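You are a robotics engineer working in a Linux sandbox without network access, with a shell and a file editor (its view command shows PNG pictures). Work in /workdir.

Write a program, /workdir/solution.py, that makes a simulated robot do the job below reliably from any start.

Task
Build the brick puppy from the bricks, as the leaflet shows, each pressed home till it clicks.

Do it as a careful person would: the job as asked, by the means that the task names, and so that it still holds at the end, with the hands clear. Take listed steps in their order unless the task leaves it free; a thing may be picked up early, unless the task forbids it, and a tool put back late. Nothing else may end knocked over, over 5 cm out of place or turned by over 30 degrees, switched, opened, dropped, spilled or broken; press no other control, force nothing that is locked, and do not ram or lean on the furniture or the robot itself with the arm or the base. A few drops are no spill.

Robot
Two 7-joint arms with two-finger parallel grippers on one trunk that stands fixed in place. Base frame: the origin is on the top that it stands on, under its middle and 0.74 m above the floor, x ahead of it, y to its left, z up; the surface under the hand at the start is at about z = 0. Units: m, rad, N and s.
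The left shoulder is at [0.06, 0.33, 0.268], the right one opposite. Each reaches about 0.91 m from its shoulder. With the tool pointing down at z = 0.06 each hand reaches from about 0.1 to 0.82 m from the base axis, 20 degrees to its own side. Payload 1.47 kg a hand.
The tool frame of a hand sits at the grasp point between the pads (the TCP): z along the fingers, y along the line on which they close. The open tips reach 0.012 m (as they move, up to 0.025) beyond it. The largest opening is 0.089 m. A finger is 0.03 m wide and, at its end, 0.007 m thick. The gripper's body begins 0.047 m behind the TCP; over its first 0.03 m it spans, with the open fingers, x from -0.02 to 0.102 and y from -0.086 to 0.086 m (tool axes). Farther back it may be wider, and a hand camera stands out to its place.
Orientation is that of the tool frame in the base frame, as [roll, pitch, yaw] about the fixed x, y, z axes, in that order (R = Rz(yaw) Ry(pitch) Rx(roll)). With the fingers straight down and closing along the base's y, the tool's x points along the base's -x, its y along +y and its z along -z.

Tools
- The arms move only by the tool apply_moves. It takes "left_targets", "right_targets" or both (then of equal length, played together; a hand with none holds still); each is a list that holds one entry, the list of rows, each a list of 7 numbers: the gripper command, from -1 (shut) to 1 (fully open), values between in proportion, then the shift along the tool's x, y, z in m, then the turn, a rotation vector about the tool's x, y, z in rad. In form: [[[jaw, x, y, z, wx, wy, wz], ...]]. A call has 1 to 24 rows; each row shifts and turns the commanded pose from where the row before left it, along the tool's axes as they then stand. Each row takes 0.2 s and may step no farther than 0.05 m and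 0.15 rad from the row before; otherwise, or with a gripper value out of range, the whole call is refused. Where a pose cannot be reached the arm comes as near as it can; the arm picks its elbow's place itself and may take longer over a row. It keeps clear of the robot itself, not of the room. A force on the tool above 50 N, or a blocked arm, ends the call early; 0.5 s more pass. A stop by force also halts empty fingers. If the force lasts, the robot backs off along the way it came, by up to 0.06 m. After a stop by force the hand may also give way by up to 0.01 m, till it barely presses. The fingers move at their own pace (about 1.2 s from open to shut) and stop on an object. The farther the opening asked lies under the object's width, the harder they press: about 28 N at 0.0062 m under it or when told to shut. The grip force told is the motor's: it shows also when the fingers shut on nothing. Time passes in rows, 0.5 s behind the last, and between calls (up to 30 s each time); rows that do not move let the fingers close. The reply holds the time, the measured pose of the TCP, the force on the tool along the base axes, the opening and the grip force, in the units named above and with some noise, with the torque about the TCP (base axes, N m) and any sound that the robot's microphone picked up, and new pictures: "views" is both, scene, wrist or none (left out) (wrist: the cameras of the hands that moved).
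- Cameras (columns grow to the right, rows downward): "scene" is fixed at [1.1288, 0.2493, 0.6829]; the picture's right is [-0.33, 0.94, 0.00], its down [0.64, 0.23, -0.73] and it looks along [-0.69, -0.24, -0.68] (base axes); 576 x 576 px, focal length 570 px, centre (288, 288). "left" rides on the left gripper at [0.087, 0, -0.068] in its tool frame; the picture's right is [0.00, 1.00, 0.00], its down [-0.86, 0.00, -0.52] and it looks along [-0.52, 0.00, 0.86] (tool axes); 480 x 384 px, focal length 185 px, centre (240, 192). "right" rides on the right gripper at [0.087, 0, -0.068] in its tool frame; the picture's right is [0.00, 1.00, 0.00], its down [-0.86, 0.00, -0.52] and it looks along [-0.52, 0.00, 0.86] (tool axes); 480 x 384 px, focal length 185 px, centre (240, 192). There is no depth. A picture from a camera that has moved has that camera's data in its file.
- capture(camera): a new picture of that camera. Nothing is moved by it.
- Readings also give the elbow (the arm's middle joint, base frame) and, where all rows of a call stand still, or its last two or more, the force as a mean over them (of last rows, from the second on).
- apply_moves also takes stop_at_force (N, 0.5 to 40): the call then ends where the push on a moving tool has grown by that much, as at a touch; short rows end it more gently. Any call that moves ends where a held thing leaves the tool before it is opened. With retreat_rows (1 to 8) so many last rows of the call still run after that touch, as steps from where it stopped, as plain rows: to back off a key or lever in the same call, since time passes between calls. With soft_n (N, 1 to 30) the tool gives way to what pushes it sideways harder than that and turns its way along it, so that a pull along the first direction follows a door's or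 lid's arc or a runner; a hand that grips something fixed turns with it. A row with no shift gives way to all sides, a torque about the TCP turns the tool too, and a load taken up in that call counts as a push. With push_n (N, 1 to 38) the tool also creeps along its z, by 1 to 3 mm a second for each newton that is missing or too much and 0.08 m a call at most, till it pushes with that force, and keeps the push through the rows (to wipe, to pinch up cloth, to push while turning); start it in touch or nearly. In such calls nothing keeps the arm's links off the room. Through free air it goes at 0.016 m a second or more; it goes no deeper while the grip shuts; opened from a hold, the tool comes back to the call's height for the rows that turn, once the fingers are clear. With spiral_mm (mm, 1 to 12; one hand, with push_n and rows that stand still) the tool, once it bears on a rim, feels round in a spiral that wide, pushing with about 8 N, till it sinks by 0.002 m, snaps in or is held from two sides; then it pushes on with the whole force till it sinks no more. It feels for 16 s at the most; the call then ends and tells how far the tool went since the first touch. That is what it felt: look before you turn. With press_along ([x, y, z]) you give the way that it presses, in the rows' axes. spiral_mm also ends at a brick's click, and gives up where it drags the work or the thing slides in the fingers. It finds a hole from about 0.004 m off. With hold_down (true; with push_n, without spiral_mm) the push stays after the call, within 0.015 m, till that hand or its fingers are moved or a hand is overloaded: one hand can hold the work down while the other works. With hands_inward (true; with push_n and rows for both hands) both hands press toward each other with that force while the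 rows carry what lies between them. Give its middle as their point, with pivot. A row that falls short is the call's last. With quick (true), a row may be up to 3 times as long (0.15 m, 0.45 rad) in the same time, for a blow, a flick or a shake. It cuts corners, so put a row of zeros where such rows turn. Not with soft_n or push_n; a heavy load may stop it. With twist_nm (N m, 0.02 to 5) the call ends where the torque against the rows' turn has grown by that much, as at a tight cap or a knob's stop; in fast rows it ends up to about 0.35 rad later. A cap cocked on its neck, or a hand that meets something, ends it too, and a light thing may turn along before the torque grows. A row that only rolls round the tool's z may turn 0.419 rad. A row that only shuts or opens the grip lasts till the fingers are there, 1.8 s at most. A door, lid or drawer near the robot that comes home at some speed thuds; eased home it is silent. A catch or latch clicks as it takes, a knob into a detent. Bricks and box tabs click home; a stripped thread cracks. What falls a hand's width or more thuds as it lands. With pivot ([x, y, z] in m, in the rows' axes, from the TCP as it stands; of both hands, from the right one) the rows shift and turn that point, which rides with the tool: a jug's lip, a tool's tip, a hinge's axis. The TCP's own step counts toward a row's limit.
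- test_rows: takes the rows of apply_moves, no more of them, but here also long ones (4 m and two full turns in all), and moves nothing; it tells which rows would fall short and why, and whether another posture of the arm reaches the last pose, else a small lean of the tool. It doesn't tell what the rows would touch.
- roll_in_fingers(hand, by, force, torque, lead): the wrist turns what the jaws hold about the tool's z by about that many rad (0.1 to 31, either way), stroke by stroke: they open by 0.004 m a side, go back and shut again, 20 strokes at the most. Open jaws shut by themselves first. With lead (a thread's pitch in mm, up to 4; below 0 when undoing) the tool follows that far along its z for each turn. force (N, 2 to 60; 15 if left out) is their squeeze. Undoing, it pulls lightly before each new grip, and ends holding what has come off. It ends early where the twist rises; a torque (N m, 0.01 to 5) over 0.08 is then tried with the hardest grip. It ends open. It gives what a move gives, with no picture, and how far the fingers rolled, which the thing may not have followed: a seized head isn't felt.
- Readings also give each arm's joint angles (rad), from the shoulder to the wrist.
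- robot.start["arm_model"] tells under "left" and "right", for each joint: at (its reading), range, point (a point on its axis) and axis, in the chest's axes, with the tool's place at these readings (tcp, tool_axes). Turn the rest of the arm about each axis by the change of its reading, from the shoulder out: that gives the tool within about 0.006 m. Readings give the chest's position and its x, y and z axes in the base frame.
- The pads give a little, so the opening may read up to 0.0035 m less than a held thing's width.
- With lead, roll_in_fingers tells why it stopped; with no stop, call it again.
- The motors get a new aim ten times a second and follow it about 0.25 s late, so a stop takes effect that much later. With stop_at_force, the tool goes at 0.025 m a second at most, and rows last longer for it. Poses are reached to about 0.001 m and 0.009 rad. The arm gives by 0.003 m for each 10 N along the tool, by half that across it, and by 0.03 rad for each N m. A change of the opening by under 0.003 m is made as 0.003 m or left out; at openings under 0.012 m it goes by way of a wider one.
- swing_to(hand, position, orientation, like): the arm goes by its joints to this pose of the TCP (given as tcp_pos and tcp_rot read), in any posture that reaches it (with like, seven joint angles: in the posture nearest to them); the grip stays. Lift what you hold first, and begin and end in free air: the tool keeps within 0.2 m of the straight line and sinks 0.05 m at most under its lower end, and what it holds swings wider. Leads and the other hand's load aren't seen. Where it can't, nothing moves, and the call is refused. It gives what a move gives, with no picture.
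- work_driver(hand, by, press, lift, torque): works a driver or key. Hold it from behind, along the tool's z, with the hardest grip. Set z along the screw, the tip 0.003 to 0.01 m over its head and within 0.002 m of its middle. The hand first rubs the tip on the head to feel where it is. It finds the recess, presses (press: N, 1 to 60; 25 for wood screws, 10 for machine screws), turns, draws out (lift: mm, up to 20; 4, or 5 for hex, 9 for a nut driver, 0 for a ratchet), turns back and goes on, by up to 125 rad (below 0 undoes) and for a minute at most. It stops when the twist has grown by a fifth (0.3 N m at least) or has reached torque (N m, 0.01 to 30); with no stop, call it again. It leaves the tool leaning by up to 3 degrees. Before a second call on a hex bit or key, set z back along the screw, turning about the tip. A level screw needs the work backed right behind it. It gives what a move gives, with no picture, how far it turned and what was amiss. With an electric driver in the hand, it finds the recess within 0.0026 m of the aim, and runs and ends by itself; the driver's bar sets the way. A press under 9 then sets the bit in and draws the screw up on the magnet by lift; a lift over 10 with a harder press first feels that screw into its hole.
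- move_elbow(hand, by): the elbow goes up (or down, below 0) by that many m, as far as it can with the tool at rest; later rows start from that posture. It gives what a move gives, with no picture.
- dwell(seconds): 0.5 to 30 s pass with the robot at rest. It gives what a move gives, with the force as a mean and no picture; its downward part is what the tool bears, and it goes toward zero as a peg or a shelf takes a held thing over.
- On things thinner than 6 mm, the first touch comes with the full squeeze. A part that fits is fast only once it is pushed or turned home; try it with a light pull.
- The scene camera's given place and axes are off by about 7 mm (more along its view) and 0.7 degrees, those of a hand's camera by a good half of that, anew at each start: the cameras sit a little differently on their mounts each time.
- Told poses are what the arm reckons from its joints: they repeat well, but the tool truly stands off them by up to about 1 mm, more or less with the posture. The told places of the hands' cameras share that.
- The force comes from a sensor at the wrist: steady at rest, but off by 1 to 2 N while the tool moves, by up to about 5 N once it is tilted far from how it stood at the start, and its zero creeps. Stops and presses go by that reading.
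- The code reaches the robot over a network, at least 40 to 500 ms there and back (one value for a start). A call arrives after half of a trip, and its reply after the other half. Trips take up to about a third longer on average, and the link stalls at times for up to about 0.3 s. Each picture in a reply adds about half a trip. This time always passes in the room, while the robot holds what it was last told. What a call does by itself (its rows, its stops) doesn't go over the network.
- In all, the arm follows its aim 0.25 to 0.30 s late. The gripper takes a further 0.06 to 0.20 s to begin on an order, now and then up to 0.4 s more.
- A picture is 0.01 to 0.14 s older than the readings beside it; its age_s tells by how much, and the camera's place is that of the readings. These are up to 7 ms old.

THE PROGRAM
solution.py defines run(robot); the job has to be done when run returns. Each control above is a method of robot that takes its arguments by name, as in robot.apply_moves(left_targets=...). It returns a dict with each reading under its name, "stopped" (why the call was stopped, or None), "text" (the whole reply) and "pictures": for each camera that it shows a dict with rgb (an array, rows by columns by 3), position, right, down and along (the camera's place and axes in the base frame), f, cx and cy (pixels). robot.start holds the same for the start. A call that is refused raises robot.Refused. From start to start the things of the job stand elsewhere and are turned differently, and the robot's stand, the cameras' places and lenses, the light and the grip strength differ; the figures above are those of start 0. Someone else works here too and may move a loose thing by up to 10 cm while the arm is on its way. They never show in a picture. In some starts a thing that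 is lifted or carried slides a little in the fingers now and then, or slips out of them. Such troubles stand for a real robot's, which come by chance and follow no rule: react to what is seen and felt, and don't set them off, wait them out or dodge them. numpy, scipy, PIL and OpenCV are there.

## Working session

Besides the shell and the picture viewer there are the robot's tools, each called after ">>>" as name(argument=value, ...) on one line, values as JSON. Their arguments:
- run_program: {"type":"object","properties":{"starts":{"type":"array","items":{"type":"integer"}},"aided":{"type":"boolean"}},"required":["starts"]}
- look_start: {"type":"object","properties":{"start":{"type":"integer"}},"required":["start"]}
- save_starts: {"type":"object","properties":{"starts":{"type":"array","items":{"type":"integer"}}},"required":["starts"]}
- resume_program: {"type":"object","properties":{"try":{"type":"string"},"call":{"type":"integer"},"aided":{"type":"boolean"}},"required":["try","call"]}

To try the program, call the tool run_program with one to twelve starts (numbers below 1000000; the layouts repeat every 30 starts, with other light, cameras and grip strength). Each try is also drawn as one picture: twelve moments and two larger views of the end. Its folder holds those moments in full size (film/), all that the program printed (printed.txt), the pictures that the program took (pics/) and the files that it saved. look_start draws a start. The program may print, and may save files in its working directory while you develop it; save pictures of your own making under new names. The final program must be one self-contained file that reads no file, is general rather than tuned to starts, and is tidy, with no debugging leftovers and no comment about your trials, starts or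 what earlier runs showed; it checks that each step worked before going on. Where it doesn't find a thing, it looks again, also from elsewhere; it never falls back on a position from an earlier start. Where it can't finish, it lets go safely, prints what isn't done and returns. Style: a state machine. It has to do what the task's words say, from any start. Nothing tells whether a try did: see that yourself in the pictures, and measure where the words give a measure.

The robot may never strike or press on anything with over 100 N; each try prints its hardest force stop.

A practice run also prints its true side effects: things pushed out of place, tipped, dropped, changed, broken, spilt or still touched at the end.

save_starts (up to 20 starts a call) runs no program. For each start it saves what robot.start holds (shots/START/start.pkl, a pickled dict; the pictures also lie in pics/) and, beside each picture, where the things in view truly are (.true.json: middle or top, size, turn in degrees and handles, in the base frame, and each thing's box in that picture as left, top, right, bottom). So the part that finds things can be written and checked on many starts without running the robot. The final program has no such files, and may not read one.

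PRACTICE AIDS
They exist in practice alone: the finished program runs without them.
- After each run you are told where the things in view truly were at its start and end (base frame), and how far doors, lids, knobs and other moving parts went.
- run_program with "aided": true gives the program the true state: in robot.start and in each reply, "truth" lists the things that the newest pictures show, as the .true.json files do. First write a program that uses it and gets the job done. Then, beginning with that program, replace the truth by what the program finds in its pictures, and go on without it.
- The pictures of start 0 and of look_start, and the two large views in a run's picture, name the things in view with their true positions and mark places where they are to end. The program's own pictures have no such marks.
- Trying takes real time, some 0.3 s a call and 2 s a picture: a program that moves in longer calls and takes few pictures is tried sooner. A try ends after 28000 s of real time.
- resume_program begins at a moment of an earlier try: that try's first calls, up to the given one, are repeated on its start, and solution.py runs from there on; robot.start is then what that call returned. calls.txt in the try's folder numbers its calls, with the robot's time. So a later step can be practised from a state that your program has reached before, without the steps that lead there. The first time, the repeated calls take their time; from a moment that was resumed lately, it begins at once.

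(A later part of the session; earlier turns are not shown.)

```bash
cd /workdir && cat src/c_room.py src/d_fit.py
```

```text
# ----------------------------------------------------------------------------------------------
# Pictures, and the room that they show
# ----------------------------------------------------------------------------------------------

TABLE_COLOUR = np.array([0.78, 1.0, 1.17], np.float32)
SHADOWS_DAMPED = np.eye(3) - 0.65 * np.outer(TABLE_COLOUR, TABLE_COLOUR) / (TABLE_COLOUR @ TABLE_COLOUR)
CAMERA_MOUNT = pose((0.0866, 0, -0.0677), rot(1, -0.5437) @ rot(2, QUARTER))
GRIPPER_ROW = 335
CELL = 0.005
GROUND = np.stack(np.meshgrid(np.arange(-0.9, 1.5, CELL), np.arange(-1.3, 1.3, CELL), [0.0],
                              indexing='ij'), axis=-1)[:, :, 0]


def entry(origins, directions, normals, offsets):
    """How far along each ray it enters a convex body (inf where it misses)."""
    rate = directions @ normals.T
    reach = (offsets - origins @ normals.T) / np.where(abs(rate) < 1e-9, 1e-9, rate)
    enters = np.where(rate <= -1e-9, reach, 0).max(-1)
    return np.where(enters < np.where(rate > -1e-9, reach, np.inf).min(-1), enters, np.inf)


def lookup(image, pixels, outside=0.0):
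    """The image at pixel places that may lie between pixels."""
    if not pixels.size:
        return np.zeros(pixels.shape[:-1] + image.shape[2:])
    places = pixels.reshape(-1, pixels.shape[-2], 2).astype(np.float32)
    values = cv2.remap(image.astype(np.float32, copy=False), places, None, cv2.INTER_LINEAR,
                       borderValue=(outside,) * 3)
    return values.reshape(pixels.shape[:-1] + image.shape[2:])


def faintest(light):
    """The least step in colour that counts as an edge, at this brightness."""
    return 0.015 + 0.06 * light


def sureness(response):
    return response ** 2 / (response ** 2 + 1)


def disc(radius):
    return cv2.getStructuringElement(cv2.MORPH_ELLIPSE, (2 * radius + 1,) * 2)


def grown(mask, radius):
    return cv2.dilate(mask.astype(np.uint8), disc(radius)) > 0


def patches(mask, least):
    """The connected parts of a mask that have so many pixels, the largest first."""
    count, labels, stats, _ = cv2.connectedComponentsWithStats(mask.astype(np.uint8))
    areas = stats[:, cv2.CC_STAT_AREA]
    return [labels == i for i in np.argsort(-areas) if i and areas[i] >= least]


def rectangle(points):
    """The smallest rectangle round points on the table: its pose (x along it) and half sizes."""
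    middle, size, degrees = cv2.minAreaRect(points[:, :2].astype(np.float32))
    yaw = np.radians(degrees) + (QUARTER if size[1] > size[0] else 0)
    return flat(*middle, yaw), np.array([max(size), min(size)]) / 2


def robot_balls(arms, margin):
    """Balls that cover all of the robot, with a margin."""
    balls = [arm.balls() for arm in arms]
    for start, end, radius in POLE_RODS + [rod for arm in arms for rod in column_rods(arm.chain.shoulder)]:
        count = int(norm(np.subtract(end, start)) / 0.03) + 2
        balls.append(np.linspace((*start, radius + 0.004), (*end, radius + 0.004), count))
    balls.append(np.linspace((-0.08, 0, 0.075, 0.032), (0.04, 0, 0.075, 0.032), 5))
    return np.vstack(balls) + (0, 0, 0, margin)


class View:
    """A picture, the camera that took it, and where in it the robot is in the way."""

    def __init__(self, picture, camera, trim, balls):
        self.camera, self.f = camera, picture['f']
        self.centre = np.array([picture['cx'], picture['cy']]) - 0.5
        axes = np.column_stack([picture['right'], picture['down'], picture['along']])
        self.told = pose(picture['position'], Rotation.from_matrix(axes).as_matrix())
        self.pose = self.told @ trim
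        self.tool = self.told @ inverse(CAMERA_MOUNT)
        self.shape = picture['rgb'].shape[:2]
        self.clear = ~self._covered(balls)
        self.colour = self._balanced(picture['rgb'].astype(np.float32))
        self.smooth = cv2.GaussianBlur(self.colour, (0, 0), 0.6)
        red, green, blue = np.moveaxis(self.smooth, -1, 0)
        self.blueness = (2 * blue - red - green) / (red + green + 0.2)
        self.table = (self.blueness > 0.1) & (self.blueness < 0.55) & (green > red) & (green > 0.2)
        self.green = green > 1.15 * np.maximum(red, blue) + 0.01
        self.foreign = np.maximum(np.interp(self.blueness, (0, 0.06, 0.2), (1, 0, -1)),
                                  np.interp(green, (0.12, 0.42), (1, -1))).astype(np.float32)

    @property
    def eye(self):
        return self.pose[:3, 3]

    def project(self, points):
        """The pixels at which points are seen; those behind the camera fall far outside."""
        local = (points - self.eye) @ self.pose[:3, :3]
        ahead = local[..., 2:] > 0.005
        return np.where(ahead, local[..., :2] / local[..., 2:].clip(0.005) * self.f + self.centre, -1e4)

    def rays(self, pixels=None):
        """The unit directions in which the pixels look; of the whole picture, if none are given."""
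        if pixels is None:
            pixels = np.stack(np.meshgrid(*map(np.arange, self.shape[::-1])), axis=-1)
        local = np.concatenate([(pixels - self.centre) / self.f, np.ones(pixels.shape[:-1] + (1,))], -1)
        return (local / norm(local)[..., None]) @ self.pose[:3, :3].T

    def on_level(self, pixels=None, height=0.0):
        """The points at this height that the pixels show."""
        rays = self.rays(pixels)
        return self.eye + rays * ((height - self.eye[2]) / rays[..., 2:].clip(max=-0.02))

    def _covered(self, balls):
        towards = balls[:, :3] - self.eye
        distance = norm(towards)
        outside = distance > balls[:, 3] + 0.01
        rims = np.sqrt(1 - (balls[outside, 3] / distance[outside]) ** 2)
        cosines = np.float32(self.rays()[::2, ::2]) @ np.float32(towards / distance[:, None])[outside].T
        covered = grown((cosines > rims).any(-1).repeat(2, 0).repeat(2, 1), 2)
        covered[GRIPPER_ROW:] = True
        return covered

    def _balanced(self, rgb):
        """The picture with its colour cast and brightness evened out by the table's colour."""
        red, green, blue = np.moveaxis(cv2.blur(rgb, (3, 3)), -1, 0) + 1
        bluish = self.clear & (blue > 1.15 * red) & (blue < 2 * red) & (blue > 0.95 * green) & (red > 30)
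        if bluish.sum() < 500:
            return rgb / rgb.mean()
        tint = (blue / red)[bluish]
        return rgb / np.median(rgb[bluish][tint >= np.median(tint)], axis=0) * TABLE_COLOUR


class Room:
    """The table, the walls beside it, the leaflet and whatever else stands on the table."""

    def __init__(self):
        self.table, self.leaflet, self.walls, self.clutter = None, None, [], []

    def on_table(self, points, inset=0.0):
        frame, half = self.table
        return np.all(abs(apply(inverse(frame), points)[..., :2]) < half - inset, axis=-1)

    def unhidden(self, view):
        """The pixels in which neither the robot nor the leaflet nor clutter hides the table."""
        bodies = [(frame, np.vstack([np.eye(3), -np.eye(3)]), np.tile(half, 2))
                  for frame, half in self.clutter]
        if self.leaflet is not None:
            back, up = LEAFLET_TOP / norm(LEAFLET_TOP)
            bodies.append((self.leaflet, np.array([X, -X, Y, Z, -Z, (0, -up, back)]),
                           np.array([LEAFLET_HALF_WIDTH] * 2 + [LEAFLET_DEPTH, LEAFLET_TOP[1], 0, 0])))
        rays, clear = view.rays(), view.clear
        for frame, normals, offsets in bodies:
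            hit = entry(apply(inverse(frame), view.eye), rays @ frame[:3, :3], normals, offsets + 0.006)
            clear = clear & np.isinf(hit)
        return clear

    def _votes(self, views):
        """For each cell of the ground, how many views show it, and how many show table there."""
        shown = tables = 0
        for view in views:
            pixels, clear = view.project(GROUND), self.unhidden(view)
            shown = shown + lookup(clear, pixels)
            tables = tables + lookup(clear & view.table, pixels)
        return shown, tables

    def _find_table(self, shown, tables, share):
        cells = (tables > 0.9) & (tables > share * shown)
        found = patches(cv2.morphologyEx(cells.astype(np.uint8), cv2.MORPH_OPEN, disc(3)), 4000)
        self.table = rectangle(GROUND[found[0]]) if found else None
        return bool(found)

    def _find_leaflet(self, shown, tables):
        """Looks for a long straight edge with table before it and none behind."""
        share = tables / (shown + 0.3)
        inside = self.on_table(GROUND, 0.01)
        before = np.where(inside & (shown > 0.5), share, 0.4)
        behind = np.where(inside, 1 - share, -1)
        best = 0.0
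        for yaw in yaw_of(self.table[0]) + np.radians(np.r_[-25:26, 155:206]):
            corner = flat(0, 0, yaw)
            reach = np.arange(-LEAFLET_HALF_WIDTH - 0.02, LEAFLET_HALF_WIDTH + 0.021, CELL)
            x, y = np.meshgrid(reach, reach, indexing='ij')
            along, back = np.moveaxis(apply(inverse(corner), np.stack([x, y, 0 * x], -1)), -1, 0)[:2]
            under = (abs(along) < LEAFLET_HALF_WIDTH) & (back > 0) & (back < 0.05)
            round_it = (abs(along) < LEAFLET_HALF_WIDTH + 0.02) & (back > -0.02) & (back < 0.02) & ~under
            score = sum(cv2.filter2D(image.astype(np.float32), -1, np.float32(kernel / kernel.sum()))
                        for image, kernel in ((behind, under), (before, round_it)))
            if score.max() > best:
                best, self.leaflet = score.max(), flat(*GROUND.reshape(-1, 3)[score.argmax(), :2], yaw)
        return best > 1.2

    def _find_clutter(self, views):
        """Puts a box round each deep blue thing on the table: none of the job's has that colour."""
        votes = sum(lookup(self.unhidden(view) & (view.blueness > 0.8), view.project(GROUND)) for view in views)
        blue = cv2.morphologyEx(np.uint8((votes > 0.5) & self.on_table(GROUND)), cv2.MORPH_OPEN, disc(1))
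        for cells in patches(grown(blue, 5), 400):
            frame, half = rectangle(GROUND[cells])
            self.clutter.append((shifted(frame, 0.03 * Z), np.r_[half, 0.03]))

    def read(self, views):
        """Reads the room from views all round. Tells if the table and the leaflet were found."""
        self.__init__()
        votes = self._votes(views)
        if not (self._find_table(*votes, 0.25) and self._find_leaflet(*votes)):
            return False
        shown, tables = self._votes(views)
        if not self._find_table(shown, tables, 0.5):
            return False
        frame, half = self.table
        along, across = frame[:2, 0], frame[:2, 1] * np.sign(frame[:2, 1] @ self.leaflet[:2, 1])
        self.walls = [(normal, normal @ frame[:2, 3] + reach) for normal, reach in
                      ((across, half[1]), (along, half[0] + 0.12), (-along, half[0] + 0.12))]
        self._find_clutter(views)
        return True


# ----------------------------------------------------------------------------------------------
# Fitting the parts' edges to pictures
# ----------------------------------------------------------------------------------------------

EDGE_SPACING = 0.002
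STUD_POINTS = 16
EDGE_SPREAD = 1.8           # px; wide, since the errors of neighbouring points go together
FINE_REACHES = (3, 3, 2, 2, 1.5, 1.5)
OUTLINE_REACHES = (24, 16, 10, 6, 4)
OUTER, INNER, RIM = range(3)


@cache
def part_edges(part):
    """Points on the part's edges, with their directions and the two faces that meet there."""
    points, tangents, faces = [], [], []
    for i, j in combinations(range(len(part.faces)), 2):
        ends = part.corners[sorted(set(part.faces[i]) & set(part.faces[j]))]
        if len(ends) == 2:
            count = round(norm(ends[1] - ends[0]) / EDGE_SPACING)
            points.append(np.linspace(*ends, count + 1)[1:-1])
            tangents += [(ends[1] - ends[0]) / count] * (count - 1)
            faces += [(i, j)] * (count - 1)
    return np.vstack(points), np.array(tangents), np.array(faces)


@cache
def stud_rims(part):
    """Points along the rims of the part's studs, with their directions."""
    axes = rot(2, np.arange(STUD_POINTS) * 2 * np.pi / STUD_POINTS) * RIM_RADIUS
    points = part.studs[:, None] + axes[:, :, 0] + STUD_HEIGHT * Z
    return points.reshape(-1, 3), np.tile(axes[:, :, 1] * 2 * np.pi / STUD_POINTS, (len(part.studs), 1))


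def facing_edges(part, frame, eye):
    """The edge points that the part turns to the eye, with their directions and kinds."""
    eye = apply(inverse(frame), eye)
    points, tangents, faces = part_edges(part)
    facing = (part.normals @ eye > part.offsets)[faces].sum(1)
    rays = (eye - points) / norm(eye - points)[:, None]
    to_studs = part.studs + 0.001 * Z - points[:, None]
    ahead = np.sum(to_studs * rays[:, None], axis=-1).clip(0)
    seen = (facing > 0) & (norm(to_studs - ahead[..., None] * rays[:, None]) > STUD_RADIUS).all(1)
    rims, turns = stud_rims(part)
    open_rims = np.full(len(rims), eye[2] > part.full_height + 0.2 * norm(eye))
    return (apply(frame, np.vstack([points[seen], rims[open_rims]])),
            np.vstack([tangents[seen], turns[open_rims]]) @ frame[:3, :3].T,
            np.r_[np.where(facing[seen] == 1, OUTER, INNER), np.full(open_rims.sum(), RIM)])


def hides(part, frame, eye, points, margin):
    """Which of the points the part, grown by the margin, hides from the eye."""
    eye, points = apply(inverse(frame), eye), apply(inverse(frame), points)
    return entry(eye, points - eye, part.normals, part.offsets + margin) < 1


class Edges:
    """The edge points that a view shows of some bodies (part, pose), in a frame that they share.

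    frame: where that frame is thought to be; clear: the pixels that may be used;
    hiders: other bodies, with their poses in the base frame.
    """

    def __init__(self, view, frame, bodies, clear, hiders=()):
        self.view, self.image, eye = view, view.smooth, apply(inverse(frame), view.eye)
        found = [facing_edges(part, place, eye) for part, place in bodies]
        self.body = np.repeat(np.arange(len(bodies)), [len(points) for points, _, _ in found])
        self.points, self.tangents, self.kind = map(np.concatenate, zip(*found))
        self.keep(lookup(clear, self.pixels(frame)) > 0.99)
        for part, place in hiders:
            self.keep(~hides(part, inverse(frame) @ place, eye, self.points, 0.002))
        for part, place in bodies:
            self.keep(~hides(part, place, eye, self.points, -0.0003))

    def keep(self, which):
        self.points, self.tangents = self.points[which], self.tangents[which]
        self.kind, self.body = self.kind[which], self.body[which]

    def outline(self, mask):
        """The first body's outer edges alone, to be matched with the border of a mask."""
        other = copy(self)
        other.image = cv2.GaussianBlur(np.float32(mask), (0, 0), 1.2)[..., None].repeat(3, -1)
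        other.keep((self.body == 0) & (self.kind == OUTER))
        return other

    def pixels(self, frame):
        return self.view.project(apply(frame, self.points))

    def _responses(self, frame, reach):
        """How clear an edge, or a bright rim, lies across each point, at steps of half a pixel."""
        pixels = self.pixels(frame)
        along = self.view.project(apply(frame, self.points + self.tangents)) - pixels
        lengths = norm(along).clip(1e-6)
        normals = along[:, ::-1] * [1, -1] / lengths[:, None]
        offsets = np.arange(-reach - 2, reach + 2.1, 0.5)
        colours = lookup(self.image, pixels[:, None] + offsets[:, None] * normals[:, None], np.nan)
        light = colours.mean(-1)
        steps = norm((colours[:, 4:-2] - colours[:, 2:-4]) @ SHADOWS_DAMPED)
        ridges = (light[:, 3:-3] - (light[:, :-6] + light[:, 6:]) / 2).clip(0)
        response = np.where(self.kind[:, None] == RIM, ridges, steps) / faintest(light.mean(1, keepdims=True))
        return pixels, normals, lengths, np.nan_to_num(response)

    def match(self, frame, reach):
        """The nearest clear edge across each point: its pixel, its normal and how sure it is."""
        pixels, normals, _, response = self._responses(frame, reach)
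        before, here, after = response[:, :-2], response[:, 1:-1], response[:, 2:]
        offsets = np.arange(-reach, reach + 0.1, 0.5)
        merit = here * (here >= np.maximum(before, after)) * np.exp(-(offsets / reach) ** 2)
        best = np.arange(len(pixels)), merit.argmax(1)
        bend = (2 * here - before - after)[best].clip(1e-6)
        offset = offsets[best[1]] + (0.25 * (after - before)[best] / bend).clip(-0.25, 0.25)
        return pixels + offset[:, None] * normals, normals, sureness(merit[best])

    def support(self, frame):
        """How well the picture bears out each point (0 to 1), and the px of edge that it stands for."""
        targets, normals, sure = self.match(frame, 2)
        miss = np.sum((targets - self.pixels(frame)) * normals, axis=1)
        return sure * np.exp(-(miss / 0.9) ** 2), self._responses(frame, 0)[2]

    def agreement(self, frame, *kinds):
        """The mean support of the points of these kinds."""
        support, lengths = self.support(frame)
        lengths = lengths * np.isin(self.kind, kinds)
        return support @ lengths / (lengths.sum() + 1)

    def merit(self, frame):
        """The length of edge that the picture bears out, less what chance would give."""
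        support, lengths = self.support(frame)
        return (support - np.array([0.4, 0.15, 0.2])[self.kind]) @ lengths


def fit_edges(sightings, place, spreads, reaches=FINE_REACHES, start=0.0):
    """Finds the numbers for which the edges of the sightings lie best on those of their pictures.

    place(numbers) gives a pose for each sighting; the numbers keep near zero, by their spreads.
    """
    spreads = np.asarray(spreads, float)
    numbers = np.zeros(len(spreads)) + start
    for reach in reaches:
        matches = [edges.match(frame, reach) for edges, frame in zip(sightings, place(numbers))]
        targets, normals, sure = map(np.concatenate, zip(*matches))

        def misses(numbers):
            pixels = [edges.pixels(frame) for edges, frame in zip(sightings, place(numbers))]
            return np.sum((np.vstack(pixels) - targets) * normals, axis=1)

        miss = misses(numbers)
        slopes = np.array([misses(numbers + nudge) - miss for nudge in np.diag(0.01 * spreads)]) / 0.01
        step = np.zeros(len(spreads))
        for _ in range(4):
            weights = sure / (EDGE_SPREAD * (1 + ((miss + step @ slopes) / (0.35 * reach)) ** 2)) ** 2
            step = -np.linalg.solve(slopes * weights @ slopes.T + np.eye(len(spreads)),
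                                    slopes * weights @ miss + numbers / spreads)
        numbers = numbers + step * spreads
    return numbers


# ----------------------------------------------------------------------------------------------
# Finding parts without knowing where they are
# ----------------------------------------------------------------------------------------------

# A colour is judged by log(red / green), log(green / blue) and log(red) of the warmest pixels and
# by log(red) of the darkest. Each has a mean and a spread. Glare draws the first three to GLARE.
COLOURS = {
    'white': ((0.06, 0.02, 0.33, -0.3), (0.04, 0.06, 0.2, 0.45)),
    'beige': ((0.15, 0.29, 0.33, -0.6), (0.04, 0.06, 0.2, 0.5)),
    'orange': ((0.75, 0.75, 0.3, -0.6), (0.14, 0.25, 0.2, 0.45)),
    'red': ((1.65, 0.08, 0.05, -0.55), (0.25, 0.07, 0.22, 0.45)),
    'brown': ((0.52, 0.42, -0.7, -1.6), (0.12, 0.15, 0.27, 0.6)),
    'black': ((0.04, 0.06, -1.85, -2.4), (0.05, 0.06, 0.45, 0.45)),
}
GLARE = np.array([(0.08, -0.02, 0.2), (0.04, 0.04, 0.35)])
TUMBLED_COST = 6


def silhouette(view, part, frame):
    pixels = view.project(apply(frame, part.hull))
    mask = np.zeros(view.shape, np.uint8)
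    if pixels.min() > -5000:
        cv2.fillConvexPoly(mask, cv2.convexHull(np.int32(pixels * 16)), 1, shift=4)
    return mask > 0


def colour_costs(view, mask):
    """How badly each colour suits the pixels inside the mask."""
    pixels = view.smooth[~grown(~mask, 1)]
    if len(pixels) < 5:
        return dict.fromkeys(COLOURS, 0.0)
    warmth = pixels[:, 0] - pixels[:, 2]
    red, green, blue = np.log(pixels[warmth >= np.percentile(warmth, 60)].mean(0) + 0.05)
    seen = red - green, green - blue, red, np.log(np.percentile(pixels[:, 0], 8) + 0.05)
    costs = []
    for glare in np.arange(0, 1, 0.15):
        colours = np.array(list(COLOURS.values()))
        colours[..., :3] += glare * (GLARE - colours[..., :3])
        misses = (seen - colours[:, 0]) / colours[:, 1]
        costs.append(4 * np.log1p(np.sum(misses ** 2, axis=1) / 6) + 2.5 * glare)
    return dict(zip(COLOURS, np.min(costs, axis=0)))


def share_seen(view, clear, part, frame):
    """The share of a part's edges that lie in the clear pixels of a view."""
    return lookup(clear, view.project(apply(frame, part_edges(part)[0]))).mean()


@cache
def rests(part):
    """The poses in which the part can lie on the table, the upright one first."""
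    planes, found = ConvexHull(part.hull).equations, {}
    for *down, offset in sorted(planes, key=lambda plane: plane[2]):
        height = -offset - down @ part.middle
        if (planes @ np.r_[part.middle + height * np.array(down), 1]).max() < 1e-6:
            axes = Rotation.align_vectors([-Z], [down])[0].as_matrix()
            kind = np.round([1000 * height, 10 * down[2], down[1] * (part.top == 'slope')]) + 0
            found.setdefault(tuple(kind), pose(height * Z, axes) @ pose(-part.middle))
    return list(found.values())


class Patch:
    """A square of a level surface, drawn from above as a view shows it.

    evidence: for each pixel, from -1 (bare surface) to 1 (covered by what is looked for).
    """

    def __init__(self, view, evidence, middle, half, cell):
        self.view, self.middle, self.cell = view, middle, cell
        steps = np.arange(-round(half / cell), round(half / cell) + 1) * cell
        pixels = view.project(middle + np.stack(np.meshgrid(steps, steps, [0]), axis=-1)[:, :, 0])
        colours = lookup(view.smooth, pixels)
        down, right = np.gradient(colours @ SHADOWS_DAMPED, axis=(0, 1))
        doubled = np.sum((right + 1j * down) ** 2, axis=-1) / (2 * faintest(colours.mean(-1))) ** 2
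        doubled *= (lookup(~grown(~view.clear, 2), pixels) > 0.99) / (1 + abs(doubled))
        self.image = np.float32(np.dstack([lookup(evidence, pixels), doubled.real, doubled.imag]))

    def best_place(self, part, frame, edge_weight):
        """Slides the part, so turned, over the patch. Gives its best score and its pose there."""
        frame, eye = shifted(frame, self.middle), self.view.eye
        rays = apply(frame, part.hull) - eye
        cast = (eye + rays * (self.middle[2] - eye[2]) / rays[:, 2:] - self.middle)[:, :2] / self.cell
        corner = np.floor(cast.min(0)) - 1
        polygon = cv2.approxPolyDP(cv2.convexHull(np.int32((cast - corner) * 16)), 8, True)[:, 0]
        kernel = np.zeros((*np.int32(cast.max(0) - corner + 3)[::-1], 3), np.float32)
        if max(kernel.shape) >= len(self.image):
            return -np.inf, frame
        cv2.fillConvexPoly(kernel, polygon, (1, 0, 0), shift=4)
        for a, b in zip(polygon, np.roll(polygon, 1, axis=0)):
            doubled = -edge_weight * np.exp(2j * np.arctan2(*(b - a)[::-1]))
            cv2.line(kernel, a.tolist(), b.tolist(), (0.5, doubled.real, doubled.imag), shift=4)
        _, score, _, at = cv2.minMaxLoc(cv2.matchTemplate(self.image, kernel, cv2.TM_CCORR))
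        shift = (at - corner - len(self.image) // 2) * self.cell
        return score, shifted(frame, np.r_[shift * (1 - part.middle[2] / (eye[2] - self.middle[2])), 0])

    def best_places(self, part, rest, edge_weight, turn=np.radians(10)):
        """The scores and poses of the part, so lying, at the yaws that suit it best."""
        period = part.period if abs(rest[2, 2]) > 0.99 else 2 * np.pi
        tries = [self.best_place(part, flat(0, 0, yaw) @ rest, edge_weight)
                 for yaw in np.arange(0, period - 0.01, turn)]
        scores = np.array([score for score, _ in tries])
        peaks = (scores >= np.roll(scores, 1)) & (scores >= np.roll(scores, -1)) & np.isfinite(scores)
        return [tries[i] for i in np.argsort(-scores) if peaks[i]][:4]


@dataclass(eq=False)
class Fit:
    """A part fitted to a picture."""
    part: Part
    pose: np.ndarray
    mask: np.ndarray
    merit: float
    outer: float            # the support of its outline


def has_colour(view, fit):
    costs = colour_costs(view, fit.mask)
    return costs[fit.part.colour] < min(costs.values()) + 5


def fit_lying(view, part, frame, evidence, clear):
    """Fits a part that lies on a level surface near this pose."""
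    middle = pose(apply(frame, part.middle))
    edges = Edges(view, middle, [(part, inverse(middle) @ frame)], clear)
    moved = middle @ flat(*fit_edges([edges], lambda x: [middle @ flat(*x)], (0.004, 0.004, 0.15), (3, 2, 2, 1.5)))
    frame = moved @ inverse(middle) @ frame
    mask = silhouette(view, part, frame)
    merit = edges.merit(moved) + evidence[mask].sum() * norm(middle[:3, 3] - view.eye) / view.f / 0.01
    return Fit(part, frame, mask, merit - TUMBLED_COST * (tilt_of(frame) > 0.1), edges.agreement(moved, OUTER))


def fit_blob(view, evidence, clear, blob, level, lyings):
    """For each of these ways of lying (part, rest) that may explain the blob, its best fit."""
    ground = view.on_level(np.argwhere(blob)[:, ::-1], level + 0.008)
    middle = ground.mean(0) - 0.008 * Z
    patch = Patch(view, np.where(grown(blob, 4), evidence, evidence.clip(max=0)), middle,
                  min(norm(ground - middle).max(), 0.08) + 0.055, 0.002)
    places, fits = {}, {}
    for part, rest in lyings:
        key = part.shape, rest.tobytes()
        if key not in places:
            places[key] = patch.best_places(part, rest, 2.5)
    top = max((score for found in places.values() for score, _ in found), default=0)
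    for part, rest in lyings:
        key = part.shape, rest.tobytes()
        if key not in fits:
            fits[key] = [fit_lying(view, part, frame, evidence, clear)
                         for score, frame in places[key] if score > 0.7 * top]
        if fits[key]:
            yield replace(max(fits[key], key=lambda fit: fit.merit), part=part)
```

```bash
cd /workdir && cat src/e_world.py
```

```text
# ----------------------------------------------------------------------------------------------
# What is known of the parts on the table
# ----------------------------------------------------------------------------------------------

NEAR = 0.3                  # from a camera, up to which its pictures tell a part's pose well
COLOUR_WEIGHT = 4
# Spreads of shifts and turns: of the plate from look to look, of a camera on its mount, and of a
# part (in the tool's axes) as it is gripped, as it is held, and once it has slid in the fingers.
PLATE_SPREADS = np.array([0.003, 0.003, 0.0004, 0.0025, 0.0025, 0.03])
MOUNT_SPREADS = np.array([0.005, 0.005, 0.005, 0.008, 0.008, 0.008])
GRIPPED_SPREADS = np.array([0.002, 0.002, 0.0003, 0.005, 0.005, 0.03])
HELD_SPREADS = np.array([0.001, 0.001, 0.0001, 0.002, 0.003, 0.02])
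SLID_SPREADS = np.array([0.003, 0.001, 0.003, 0.002, 0.1, 0.02])


@dataclass(eq=False)
class Piece:
    """A loose part."""
    part: Part
    pose: np.ndarray
    doubt: float = np.inf                           # grows with the distance that it was seen from
    fresh: bool = False                             # whether the last scan gave its pose
    scores: dict = field(default_factory=dict)      # for each kind of part that it may be


class World:
    """The room, the base plate with what is built on it, and the loose pieces."""

    def __init__(self, arms):
        self.arms, self.room = arms, Room()
        self.plate, self.plate_doubt, self.built, self.pieces = None, np.inf, [], []
        self.trims = {}

    def look(self, arm):
        picture = arm.picture()
        balls = robot_balls(self.arms, 0.002 if arm.hand in self.trims else 0.009)
        return View(picture, arm.hand, self.trims.get(arm.hand, np.eye(4)), balls)

    def survey(self, views):
        if not self.room.read(views):
            return False
        for view in views:
            self.scan(view)
        return True

    # The plate and what is built on it

    @property
    def plate_lost(self):
        return self.plate_doubt == np.inf

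    def structure(self):
        """The bodies (part, pose) of the plate and the built parts, in the plate's frame."""
        return [(BASE, np.eye(4))] + [(step.part, step.place) for step in self.built]

    def placed_structure(self):
        return [] if self.plate_lost else [(part, self.plate @ place) for part, place in self.structure()]

    def structure_height(self):
        return max(place[2, 3] + part.full_height for part, place in self.structure())

    def structure_boxes(self):
        return [part.box(frame) for part, frame in self.placed_structure()]

    def away_from_neighbour(self, step):
        """The direction away from a built part that the step's part comes to lie against, or zero."""
        def length(of):
            return of.part.half[int(of.yaw != 0)] / PITCH
        sides = [np.sign(step.column - other.column) for other in self.built if other.level == step.level
                 and abs(step.column - other.column) < length(step) + length(other) + 0.5]
        return sum(sides) * self.plate[:3, 0]

    def _doubt(self, view, frame):
        return norm(frame[:3, 3] - view.eye) + NEAR * (view.camera not in self.trims)

    def _table_top(self, view):
        """The pixels that show the table, or what lies on it, steeply enough to be judged."""
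        return (self.room.unhidden(view) & self.room.on_table(view.on_level(), 0.008)
                & (view.rays()[..., 2] < -0.35))

    def _fit_plate(self, view, clear, guess, hiders, rough):
        """Gives the plate's fitted pose and the merit of its edges, or None if it is not there."""
        edges = Edges(view, guess, self.structure(), clear, hiders)
        spreads = PLATE_SPREADS + MOUNT_SPREADS * (view.camera not in self.trims)
        numbers = 0.0
        if rough:
            numbers = fit_edges([edges.outline(view.green)], lambda x: [guess @ twist(x)], spreads, (8, 6, 4))
        frame = guess @ twist(fit_edges([edges], lambda x: [guess @ twist(x)], spreads, start=numbers))
        covered = silhouette(view, BASE, frame)
        wrong = np.sum(clear & ~grown(~covered, 3) & (view.blueness > 0.2) & (view.smooth[..., 1] > 0.5))
        wrong += np.sum(clear & ~grown(covered, 3) & view.green)
        sharp = edges.agreement(frame, OUTER) > 0.25 and (
            edges.agreement(frame, RIM) > 0.15 or norm(frame[:3, 3] - view.eye) > NEAR)
        return (frame, edges.merit(frame)) if sharp and wrong < 0.02 * np.sum(clear & covered) else None

    def _search_plate(self, view, clear, hiders):
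        """Fits the plate to whatever green the view shows."""
        ground = view.on_level(np.argwhere(clear & view.green)[:, ::-1], PLATE_HEIGHT)
        if np.sum(norm(ground - view.eye) ** 2) / view.f ** 2 < 0.002:
            return None
        patch = Patch(view, clear * (1.0 * view.green - view.table), np.median(ground, axis=0) * [1, 1, 0], 0.2, 0.003)
        guesses = [frame for _, place in patch.best_places(BASE, np.eye(4), 1.0, np.radians(3))[:1]
                   for frame in BASE.alike(place)]
        if guesses and not self.built:
            guesses = [min(guesses, key=lambda guess: norm(turn_between(guess, self.plate))
                           if self.plate is not None else 0)]
        fits = [self._fit_plate(view, clear, guess, hiders, True) for guess in guesses]
        return max(filter(None, fits), key=lambda fit: fit[1], default=None)

    def find_plate(self, view, hiders=()):
        """Follows the plate, or finds it anew. Gives its pose as this view has it, or None."""
        clear = self._table_top(view)
        share = 0 if self.plate is None else share_seen(view, clear, BASE, self.plate)
        fit = share > 0.2 and self._fit_plate(view, clear, self.plate, hiders, False)
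        fit = fit or self._search_plate(view, clear, hiders)
        if not fit:
            if share > 0.5 and view.table[clear & silhouette(view, BASE, self.plate)].mean() > 0.3:
                self.plate_doubt = np.inf
            return None
        doubt = self._doubt(view, fit[0]) / min(1.0, 2 * share_seen(view, clear, BASE, fit[0]) + 0.01)
        if doubt < max(NEAR, self.plate_doubt) or (apart(fit[0], self.plate) > 0.05 * doubt and doubt < 1):
            self.plate, self.plate_doubt = flat(*fit[0][:2, 3], yaw_of(fit[0])), doubt
        return fit[0]

    def calibrate(self, hand, views):
        """Finds how the camera sits on its mount, from views of the plate from several sides."""
        if len(views) < 2:
            return False
        clears = [self._table_top(view) for view in views]
        sightings = [Edges(view, self.plate, self.structure(), clear) for view, clear in zip(views, clears)]

        def place(x):
            return [view.told @ inverse(view.told @ twist(x[:6])) @ self.plate @ flat(*x[6:9] + own)
                    for view, own in zip(views, x[9:].reshape(-1, 3))]

        spreads = np.r_[MOUNT_SPREADS, 0.01, 0.01, 0.05, np.tile((0.0004, 0.0004, 0.002), len(views))]
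        outlines = [edges.outline(edges.view.green) for edges in sightings]
        numbers = fit_edges(sightings, place, spreads, start=fit_edges(outlines, place, spreads, OUTLINE_REACHES))
        if min(edges.agreement(frame, RIM) for edges, frame in zip(sightings, place(numbers))) < 0.15:
            self.find_plate(views[-1])
            return False
        self.trims[hand] = twist(numbers[:6])
        self.plate, self.plate_doubt = self.plate @ flat(*numbers[6:9]), NEAR
        return True

    # Loose pieces

    def scan(self, view):
        """Notes what the view shows of the plate and the loose pieces."""
        self.find_plate(view)
        clear = self._table_top(view)
        for part, frame in self.placed_structure():
            clear &= ~grown(silhouette(view, part, frame), 2)
        evidence = view.foreign * (clear & ~grown(view.green, 1))
        pixel_areas = (norm(view.on_level() - view.eye) / view.f) ** 2
        wanted = list(dict.fromkeys(step.part for step in LEAFLET_STEPS[len(self.built):]))
        blobs = patches(cv2.morphologyEx(np.uint8(evidence > 0), cv2.MORPH_OPEN, np.ones((2, 2))), 15)
        seen = []
        for piece in self.pieces:
            piece.fresh = False
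        while blobs and wanted:
            blob = blobs.pop(0)
            if pixel_areas[blob].sum() < 0.0003:
                continue
            lyings = [(part, rests(part)[0]) for part in wanted]
            if norm(view.on_level(np.argwhere(blob).mean(0)[::-1]) - view.eye) < NEAR:
                lyings += [(wanted[0], rest) for rest in rests(wanted[0])[1:]]
            fits = sorted(fit_blob(view, evidence, clear, blob, 0.0, lyings), key=lambda fit: -fit.merit)
            if fits and fits[0].merit > 0 and fits[0].outer > 0.25 and np.sum(fits[0].mask & blob) > 10:
                seen.append(self._note(view, clear, fits, seen))
                evidence = evidence * ~grown(fits[0].mask, 1)
                blobs = patches(blob & ~grown(fits[0].mask, 2), 15) + blobs
        self.pieces = [piece for piece in self.pieces if piece in seen
                       or self._doubt(view, piece.pose) > max(1.2 * piece.doubt, 1.3 * NEAR)
                       or share_seen(view, clear, piece.part, piece.pose) < 0.8]

    def _note(self, view, clear, fits, seen):
        """Adds these fits of one blob, the best first, to what is known of its piece."""
        best = fits[0]
        middle = pose(apply(best.pose, best.part.middle))
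        share = share_seen(view, clear, best.part, best.pose)
        doubt = self._doubt(view, middle) / max(share, 0.01) ** 2
        piece = min((piece for piece in self.pieces if piece not in seen),
                    key=lambda piece: apart(piece.pose, middle), default=None)
        if piece is None or apart(piece.pose, middle) > 0.028:
            if share < 0.6:
                return None
            piece = Piece(best.part, best.pose)
            self.pieces.append(piece)
        colours = colour_costs(view, best.mask & clear)
        by_part = {fit.part: fit for fit in reversed(fits)}
        scores = {part: fit.merit - COLOUR_WEIGHT * colours[part.colour] for part, fit in by_part.items()}
        most = max(scores.values())
        for part in PARTS:
            score = max(scores.get(part, -np.inf) - most, -40) * min(1.0, NEAR / doubt) ** 2
            piece.scores[part] = 0.8 * piece.scores.get(part, 0.0) + score
        if doubt < max(NEAR, piece.doubt) or (share > 0.8 and apart(piece.pose, best.pose) > 0.04 * doubt):
            piece.part = max(by_part, key=piece.scores.get)
            piece.pose, piece.doubt, piece.fresh = by_part[piece.part].pose, doubt, True
        return piece

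    def expect(self, part, frame):
        """Notes a piece that was just set down."""
        scores = {kind: -20.0 * (kind is not part) for kind in PARTS}
        self.pieces.append(Piece(part, frame, doubt=NEAR, scores=scores))

    def likely_places(self, part, near):
        """Places to look at for a part, each with a height to look from."""
        alike = sorted((piece for piece in self.pieces if piece.scores.get(part, -99) > -40),
                       key=lambda piece: -piece.scores[part])
        grid = GROUND[::44, ::44].reshape(-1, 3)
        grid = grid[self.room.on_table(grid, 0.02) & (leaflet_gap(grid, self.room.leaflet) > 0)]
        grid = grid[np.argsort(norm(grid - near))]
        return [(near, 0.16)] + [(piece.pose[:3, 3], 0.11) for piece in alike] + [(place, 0.18) for place in grid]

    # The part in the fingers

    def _fit_in_hand(self, view, part, frame, spreads, starts=((0,) * 6,)):
        """Fits the part from each start. Gives the best fit, and its shift and turn in the tool's axes."""
        middle = pose(apply(frame, part.middle), view.tool[:3, :3])
        clear = np.arange(view.shape[0])[:, None] < np.full(view.shape, GRIPPER_ROW)
        hiders = [body for body in self.placed_structure() if body[1][2, 3] + body[0].height > frame[2, 3] + 0.005]
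        edges = Edges(view, middle, [(part, inverse(middle) @ frame)], clear, hiders)
        numbers = max((fit_edges([edges], lambda x: [middle @ twist(x)], spreads, start=start) for start in starts),
                      key=lambda x: edges.merit(middle @ twist(x)) - np.sum((x / spreads) ** 2) / 2)
        moved = middle @ twist(numbers)
        frame = moved @ inverse(middle) @ frame
        mask = silhouette(view, part, frame)
        for body in hiders:
            mask &= ~silhouette(view, *body)
        return Fit(part, frame, mask, edges.merit(moved), edges.agreement(moved, OUTER)), numbers

    def gripped(self, view, piece, frame):
        """The pose in the tool frame of a piece that is gripped but still lies there, or None."""
        starts = np.outer(np.arange(-0.006, 0.007, 0.003), np.eye(6)[0])
        fit = self._fit_in_hand(view, piece.part, frame, GRIPPED_SPREADS, starts)[0]
        if fit.outer < 0.3 or not has_colour(view, fit):
            piece.scores[piece.part] -= 15
            return None
        return inverse(view.tool) @ fit.pose

    def held(self, view, part, grip):
        """The pose of a part that was gripped so, or None if it has slid in the fingers since."""
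        fit, numbers = self._fit_in_hand(view, part, view.tool @ grip, HELD_SPREADS)
        starts = [(x, 0, z, 0, pitch, 0) for x, z in ((0, 0), (0, 0.004), (0, 0.008), (-0.003, 0), (-0.006, 0))
                  for pitch in (0, 0.2, -0.2)]
        slid = self._fit_in_hand(view, part, view.tool @ grip, SLID_SPREADS, starts)[0]
        jump = norm(view.project(apply(slid.pose, part.corners)) - view.project(apply(fit.pose, part.corners)))
        if fit.outer < 0.2 or abs(numbers[0]) > 0.0015 or (jump.max() > 3 and slid.merit > 1.15 * fit.merit + 10):
            return None
        return fit.pose

    def confirm(self, view, step):
        """Counts the step as built if the view shows its part in its place."""
        plate = self.find_plate(view, [(step.part, self.plate @ step.place)])
        if plate is None:
            return False
        fit, numbers = self._fit_in_hand(view, step.part, plate @ step.place, HELD_SPREADS)
        if fit.outer < 0.25 or fit.merit < 10 or norm(numbers[:2]) > 0.001 or not has_colour(view, fit):
            return False
        self.built.append(step)
        return True
```

```bash
cd /workdir && cat src/f_plan.py
```

```text
# ----------------------------------------------------------------------------------------------
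# Choosing grips and ways
# ----------------------------------------------------------------------------------------------

LOOK_HEIGHT = 0.07          # over a grasp
CARRY_HEIGHT = 0.045        # over a place
LOOSE_HEIGHT = 0.026        # that loose parts may have
JAW_MARGIN = 0.014
LEANS = np.array([0, .25, -.25, .5, -.45, -.6, .7, .85, 1.0, 1.12])
SKEWS = (0, .15, -.15, .3, -.3, .45, -.45)
HEADINGS = np.arange(8) * np.pi / 4


def tip_height(part):
    """How far over the part's underside the finger tips stand: over the studs round it, if they can."""
    return {COLLAR: 0.0015, TILE: 0.0025}.get(part, 0.008)


def tip_depth(opening, lean):
    """How far under the TCP the lowest corner of the fingers is."""
    return tip_reach(opening) * np.cos(lean) + FINGER_HALF_WIDTH * abs(np.sin(lean))


def grasp(part, frame, heading, lean=0.0):
    """The tool pose that takes a part lying on the table, and the part's width between the pads."""
    rotation = tool_rotation(heading, lean)
    corners = apply(frame, part.corners)
    width = np.ptp(corners @ rotation[:, 1])
    pad = np.array([-FINGER_HALF_WIDTH * np.clip(lean / 0.7, -1, 1), 0, tip_reach(width)])
    position = apply(frame, part.middle) - rotation @ pad
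    position[2] = corners[:, 2].min() + tip_height(part) + tip_depth(width, lean)
    return pose(position, rotation), width


def building_grips(step):
    """The poses of the part in the tool frame with which it can be pressed on."""
    headings = (0, np.pi) if step.part.top == 'slope' else (0,)
    return [inverse(shifted(grasp(step.part, np.eye(4), heading)[0], step.grip_shift * X))
            for heading in headings]


def cheapest(choices):
    return min(filter(None, choices), key=lambda choice: choice.cost, default=None)


@dataclass(eq=False)
class Plan:
    """How a piece is taken. With a stopover it is only set down there, to be gripped anew."""
    piece: Piece
    pick: Reach
    grip: np.ndarray        # the piece's pose in the tool frame
    width: float
    cost: float
    lean: float = 0.0
    stopover: Reach = None


class Planner:
    """Finds grips, places and ways for the arms in the world as it is known."""

    def __init__(self, arms, world):
        self.arms, self.world = arms, world
        self.shunned = []

    def shun(self, reach, times=2):
        """Notes a failure at this pose. After two, the pose is passed over."""
        self.shunned += [(reach.arm, reach.goal)] * times

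    def other(self, arm):
        return self.arms[arm is self.arms[0]]

    def _reaches(self, space, goals, height):
        """Like Space.reaches; far postures cost more, and poses that have failed are passed over."""
        found = space.reaches(goals, height)
        for i, reach in enumerate(found):
            if reach:
                failures = sum(arm is space.arm and apart(tool, reach.goal) < 0.02 and
                               norm(turn_between(tool, reach.goal)) < 0.2 for arm, tool in self.shunned)
                reach.cost += 0.3 * norm((reach.joints - space.arm.joints) * JOINT_WEIGHTS) + 2 * failures
                found[i] = reach if failures < 2 else None
        return found

    def _among_pieces(self, arm, width, piece, squeeze):
        """The space for taking this piece; its loose neighbours may be nudged by squeeze."""
        boxes = [other.part.box(other.pose) for other in self.world.pieces
                 if other is not piece and apart(other.pose, piece.pose) < 0.25]
        boxes = [(frame, half - squeeze) for frame, half in boxes] + self.world.structure_boxes()
        return Space(arm, self.world.room, tool_balls(min(width + JAW_MARGIN, WIDEST)), boxes)

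    def put(self, arm, step, grip, plate_shift=(0, 0, 0)):
        """The best way to bring the part, so gripped, to its place in the puppy."""
        plate = shifted(self.world.plate, plate_shift)
        turns = (0,) if step.part.top == 'slope' else (0, np.pi)
        goals = [plate @ step.place @ flat(0, 0, turn) @ inverse(grip) for turn in turns]
        found = self._reaches(Space(arm, self.world.room, tool_balls(2 * PITCH + JAW_MARGIN)),
                              goals, CARRY_HEIGHT)
        for reach in filter(None, found):
            reach.cost += 8 * apart(reach.goal @ CAMERA_MOUNT, plate)
        return cheapest(found)

    def buildable(self, plate_shift=(0, 0, 0)):
        """Whether the places still to fill are all in reach."""
        return all(any(self.put(arm, step, grip, plate_shift)
                       for arm in self.arms for grip in building_grips(step))
                   for step in LEAFLET_STEPS[len(self.world.built):])

    def plate_drag(self):
        """A pose with the shut fingers just over the plate, and a shift that brings it into reach."""
        world = self.world

        def crowding(shift):
            frame, half = BASE.box(shifted(world.plate, shift))
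            return sum(max(0.0, 0.06 - box_gap(piece.pose[:3, 3], frame, half)) for piece in world.pieces)

        shifts = [rot(2, heading) @ X * length for heading in HEADINGS for length in (0.045, 0.07, 0.1, 0.14)]
        spots = [(x, y, BASE.full_height + tip_reach(0) + 0.008) for x in (-0.08, 0, 0.08) for y in (-0.04, 0, 0.04)]
        goals = [pose(spot, tool_rotation(heading)) for spot in apply(world.plate, spots) for heading in HEADINGS]
        for shift in sorted(shifts, key=lambda shift: norm(shift) + 3 * crowding(shift)):
            corners = apply(shifted(world.plate, shift), BASE.corners)
            if not (world.room.on_table(corners, 0.02).all() and leaflet_gap(corners, world.room.leaflet).min() > 0.03
                    and self.buildable(0.6 * shift) and self.buildable(shift)):
                continue
            touches = []
            for arm in self.arms:
                starts = self._reaches(Space(arm, world.room, tool_balls(0), world.structure_boxes()),
                                       goals, world.structure_height() + 0.02)
                ends = Space(arm, world.room, tool_balls(0)).reaches([shifted(g, shift) for g in goals], 0.0)
                touches += [start for start, end in zip(starts, ends)
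                            if start and end and abs(start.joints - end.joints).max() < 1]
            if touches:
                return min(touches, key=lambda touch: touch.cost + 30 * apart(touch.goal, world.plate)), shift
        return None, None

    def direct(self, piece, step, squeeze=0.0):
        """The best plan that takes the piece straight to its place."""
        if tilt_of(piece.pose) > 0.15:
            return None
        plans = []
        for arm in self.arms:
            space = self._among_pieces(arm, 2 * PITCH, piece, squeeze)
            for grip in building_grips(step):
                goals = [frame @ inverse(grip) for frame in piece.part.alike(piece.pose)]
                pick = cheapest(self._reaches(space, goals, LOOK_HEIGHT))
                put = pick and self.put(arm, step, grip)
                if put:
                    plans.append(Plan(piece, pick, grip, 2 * PITCH, pick.cost + put.cost))
        return cheapest(plans)

    def _leaning_picks(self, piece, squeeze):
        """Ways to take a piece with a leaning hand, each with the lean that sets it down best."""
        tilt = tilt_of(piece.pose)
        axes = [sign * axis for axis in piece.pose[:3, :3].T if abs(axis[2]) < 0.2 for sign in (1, -1)]
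        for arm in self.arms:
            for closing, skew in ((axis, skew) for axis in axes for skew in SKEWS):
                heading = np.arctan2(closing[1], closing[0]) - QUARTER + skew
                goals, widths = zip(*(grasp(piece.part, piece.pose, heading, lean) for lean in LEANS))
                if widths[0] > WIDEST - JAW_MARGIN:
                    continue
                space = self._among_pieces(arm, widths[0], piece, squeeze)
                for lean, pick in zip(LEANS, self._reaches(space, goals, LOOK_HEIGHT)):
                    if not pick:
                        continue
                    up = pick.goal[:3, :3].T @ piece.pose[:3, 2]
                    ends = np.r_[np.arctan2(up[0], -up[2]), -np.pi, np.pi].clip(LEANS.min(), LEANS.max())
                    tilts = np.arccos((up[0] * np.sin(ends) - up[2] * np.cos(ends)).clip(-1, 1))
                    if tilts.min() < max(0.3, tilt - 1.4):
                        end = ends[tilts.argmin()]
                        cost = (pick.cost + 6 * abs(skew) + abs(lean) + abs(end) + 4 * tilts.min()
                                + 15 * widths[0])
                        yield Plan(piece, pick, inverse(pick.goal) @ piece.pose, widths[0], cost, lean), end

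    def _free_spots(self, piece):
        """Clear places on the table in easy reach, the best first."""
        world, spots = self.world, GROUND[::6, ::6].reshape(-1, 3)
        spots = spots[world.room.on_table(spots, 0.08)]
        gaps = [norm(spots - other.pose[:3, 3]) - norm(other.part.half) for other in world.pieces
                if other is not piece]
        gaps += [box_gap(spots, *box) for box in world.structure_boxes() + world.room.clutter]
        gaps += [leaflet_gap(spots, world.room.leaflet) - 0.04, norm(spots) - 0.15]
        ranges = np.array([norm(spots - arm.chain.shoulder * [1, 1, 0]) for arm in self.arms])
        gap = np.min(gaps + [ranges.min(0) - 0.2], axis=0)
        cost = (norm(spots - piece.pose[:3, 3]) + 0.5 * norm(spots - world.plate[:3, 3])
                + 15 * (0.075 - gap).clip(0) + 5 * (ranges.min(0) - 0.58).clip(0))
        chosen = []
        for i in np.argsort(cost):
            if gap[i] > 0.045 and all(norm(spots[i] - spot) > 0.07 for spot in chosen):
                chosen.append(spots[i])
        return chosen[:20]

    def stopover(self, plan, lean, step):
        """The best way to set the piece down with this lean, where it can be taken anew."""
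        arm, part = plan.pick.arm, plan.piece.part
        space = self._among_pieces(arm, plan.width, plan.piece, 0.0)
        for spot in self._free_spots(plan.piece):
            space.boxes = space.boxes + [other.part.box(other.pose) for other in self.world.pieces if
                                         other is not plan.piece and norm(other.pose[:3, 3] - spot) < 0.2]
            goals = []
            for heading in HEADINGS:
                frame = pose(rotation=tool_rotation(heading, lean)) @ plan.grip
                low = min(apply(frame, part.corners)[:, 2].min(), -tip_depth(plan.width, lean) - 0.001)
                position = np.r_[(spot - apply(frame, part.middle))[:2], -low]
                goals.append(pose(position, tool_rotation(heading, lean)))
            for reach in sorted(filter(None, self._reaches(space, goals, CARRY_HEIGHT)), key=lambda r: r.cost
                                + 0.3 * norm((r.joints - plan.pick.joints) * JOINT_WEIGHTS))[:3]:
                lying = reach.goal @ plan.grip
                if tilt_of(lying) > 0.3 or self.direct(Piece(part, flat(*lying[:2, 3], yaw_of(lying))), step):
                    return reach
        return None

    def relay(self, piece, step, squeeze=0.0):
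        """The best plan that brings the piece to a better place, or sets it on its feet."""
        for plan, lean in sorted(self._leaning_picks(piece, squeeze), key=lambda pair: pair[0].cost)[:8]:
            plan.stopover = self.stopover(plan, lean, step)
            if plan.stopover:
                return plan
        return None

    def fetch(self, step):
        """The best plan for any loose piece of the step's kind."""
        pieces = [piece for piece in self.world.pieces if piece.part is step.part]
        for squeeze in (0.0, 0.006):
            for way in (self.direct, self.relay):
                plan = cheapest([way(piece, step, squeeze) for piece in pieces])
                if plan:
                    return plan
        return None

    def open_space(self, arm, load=None, others=None):
        """The space for travelling, with a load (part, grip) or without."""
        tool = np.vstack([tool_balls(arm.opening)] + ([part_balls(*load)] if load else []))
        floor = max(LOOSE_HEIGHT, self.world.structure_height() * self.world.plate_lost)
        return Space(arm, self.world.room, tool, self.world.structure_boxes(), floor, others)

    def viewpoint(self, point, height, arms=None, headings=HEADINGS):
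        """The best pose from which a hand's camera looks down at the point."""
        for up, back in ((0, -0.04), (0, 0.02), (0.06, -0.03), (0.06, 0.06), (0.12, 0.14), (0.2, 0.26)):
            goals = [pose(point * [1, 1, 0] + (height + up) * Z - back * rot(2, heading) @ X,
                          tool_rotation(heading)) for heading in headings]
            best = cheapest([reach for arm in arms or self.arms
                             for reach in self._reaches(self.open_space(arm), goals, 0.0)])
            if best:
                return best
        return None

    def parkings(self, arm, swept):
        """Folded postures of this arm that are clear of the swept balls, the best first."""
        goals = [pose(arm.chain.shoulder + rot(2, bearing) @ (radius, 0, up), tool_rotation(bearing + turn))
                 for bearing in np.arange(-1.8, 1.0, 0.2) * arm.chain.mirror[1]
                 for radius, up in ((0.2, 0.08), (0.26, 0.08), (0.36, 0.08), (0.3, 0.18), (0.42, 0.16))
                 for turn in (np.pi, QUARTER, -QUARTER)]
        found = list(filter(None, self._reaches(self.open_space(arm), goals, 0.0)))
        for reach in found:
            balls = arm.balls(reach.joints[None])[INNER_BALLS:]
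            reach.cost += 40 * max(0.0, 0.2 - (ball_gap(balls[:, :3], swept) - balls[:, 3]).min())
        return [reach.joints for reach in sorted(found, key=lambda reach: reach.cost)[:6]]

    def _make_way(self, arm, swept, gap):
        """Parks the arm if it is nearer than this to the swept balls."""
        balls = arm.balls()[INNER_BALLS:]
        if (ball_gap(balls[:, :3], swept) - balls[:, 3]).min() < gap:
            for parking in self.parkings(arm, swept):
                way = self.open_space(arm, others=self.other(arm).balls()).route(arm.joints, parking)
                if way and all(arm.swing(posture) for posture in way):
                    break

    def travel(self, arm, joints, load=None):
        """Moves the arm to the posture; the other arm makes way first. Tells if it got there."""
        other = self.other(arm)
        for gap in (ARM_GAP + 0.04, 0.25):
            route = self.open_space(arm, load).route(arm.joints, joints)
            if route is None:
                return False
            ends = [arm.joints] + route
            self._make_way(other, arm.balls(np.vstack([np.linspace(a, b, 8) for a, b in zip(ends, route)])), gap)
            route = self.open_space(arm, load, other.balls()).route(arm.joints, joints)
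            if route and all(arm.swing(posture) for posture in route):
                return True
            if arm.stopped:
                break
        return False
```

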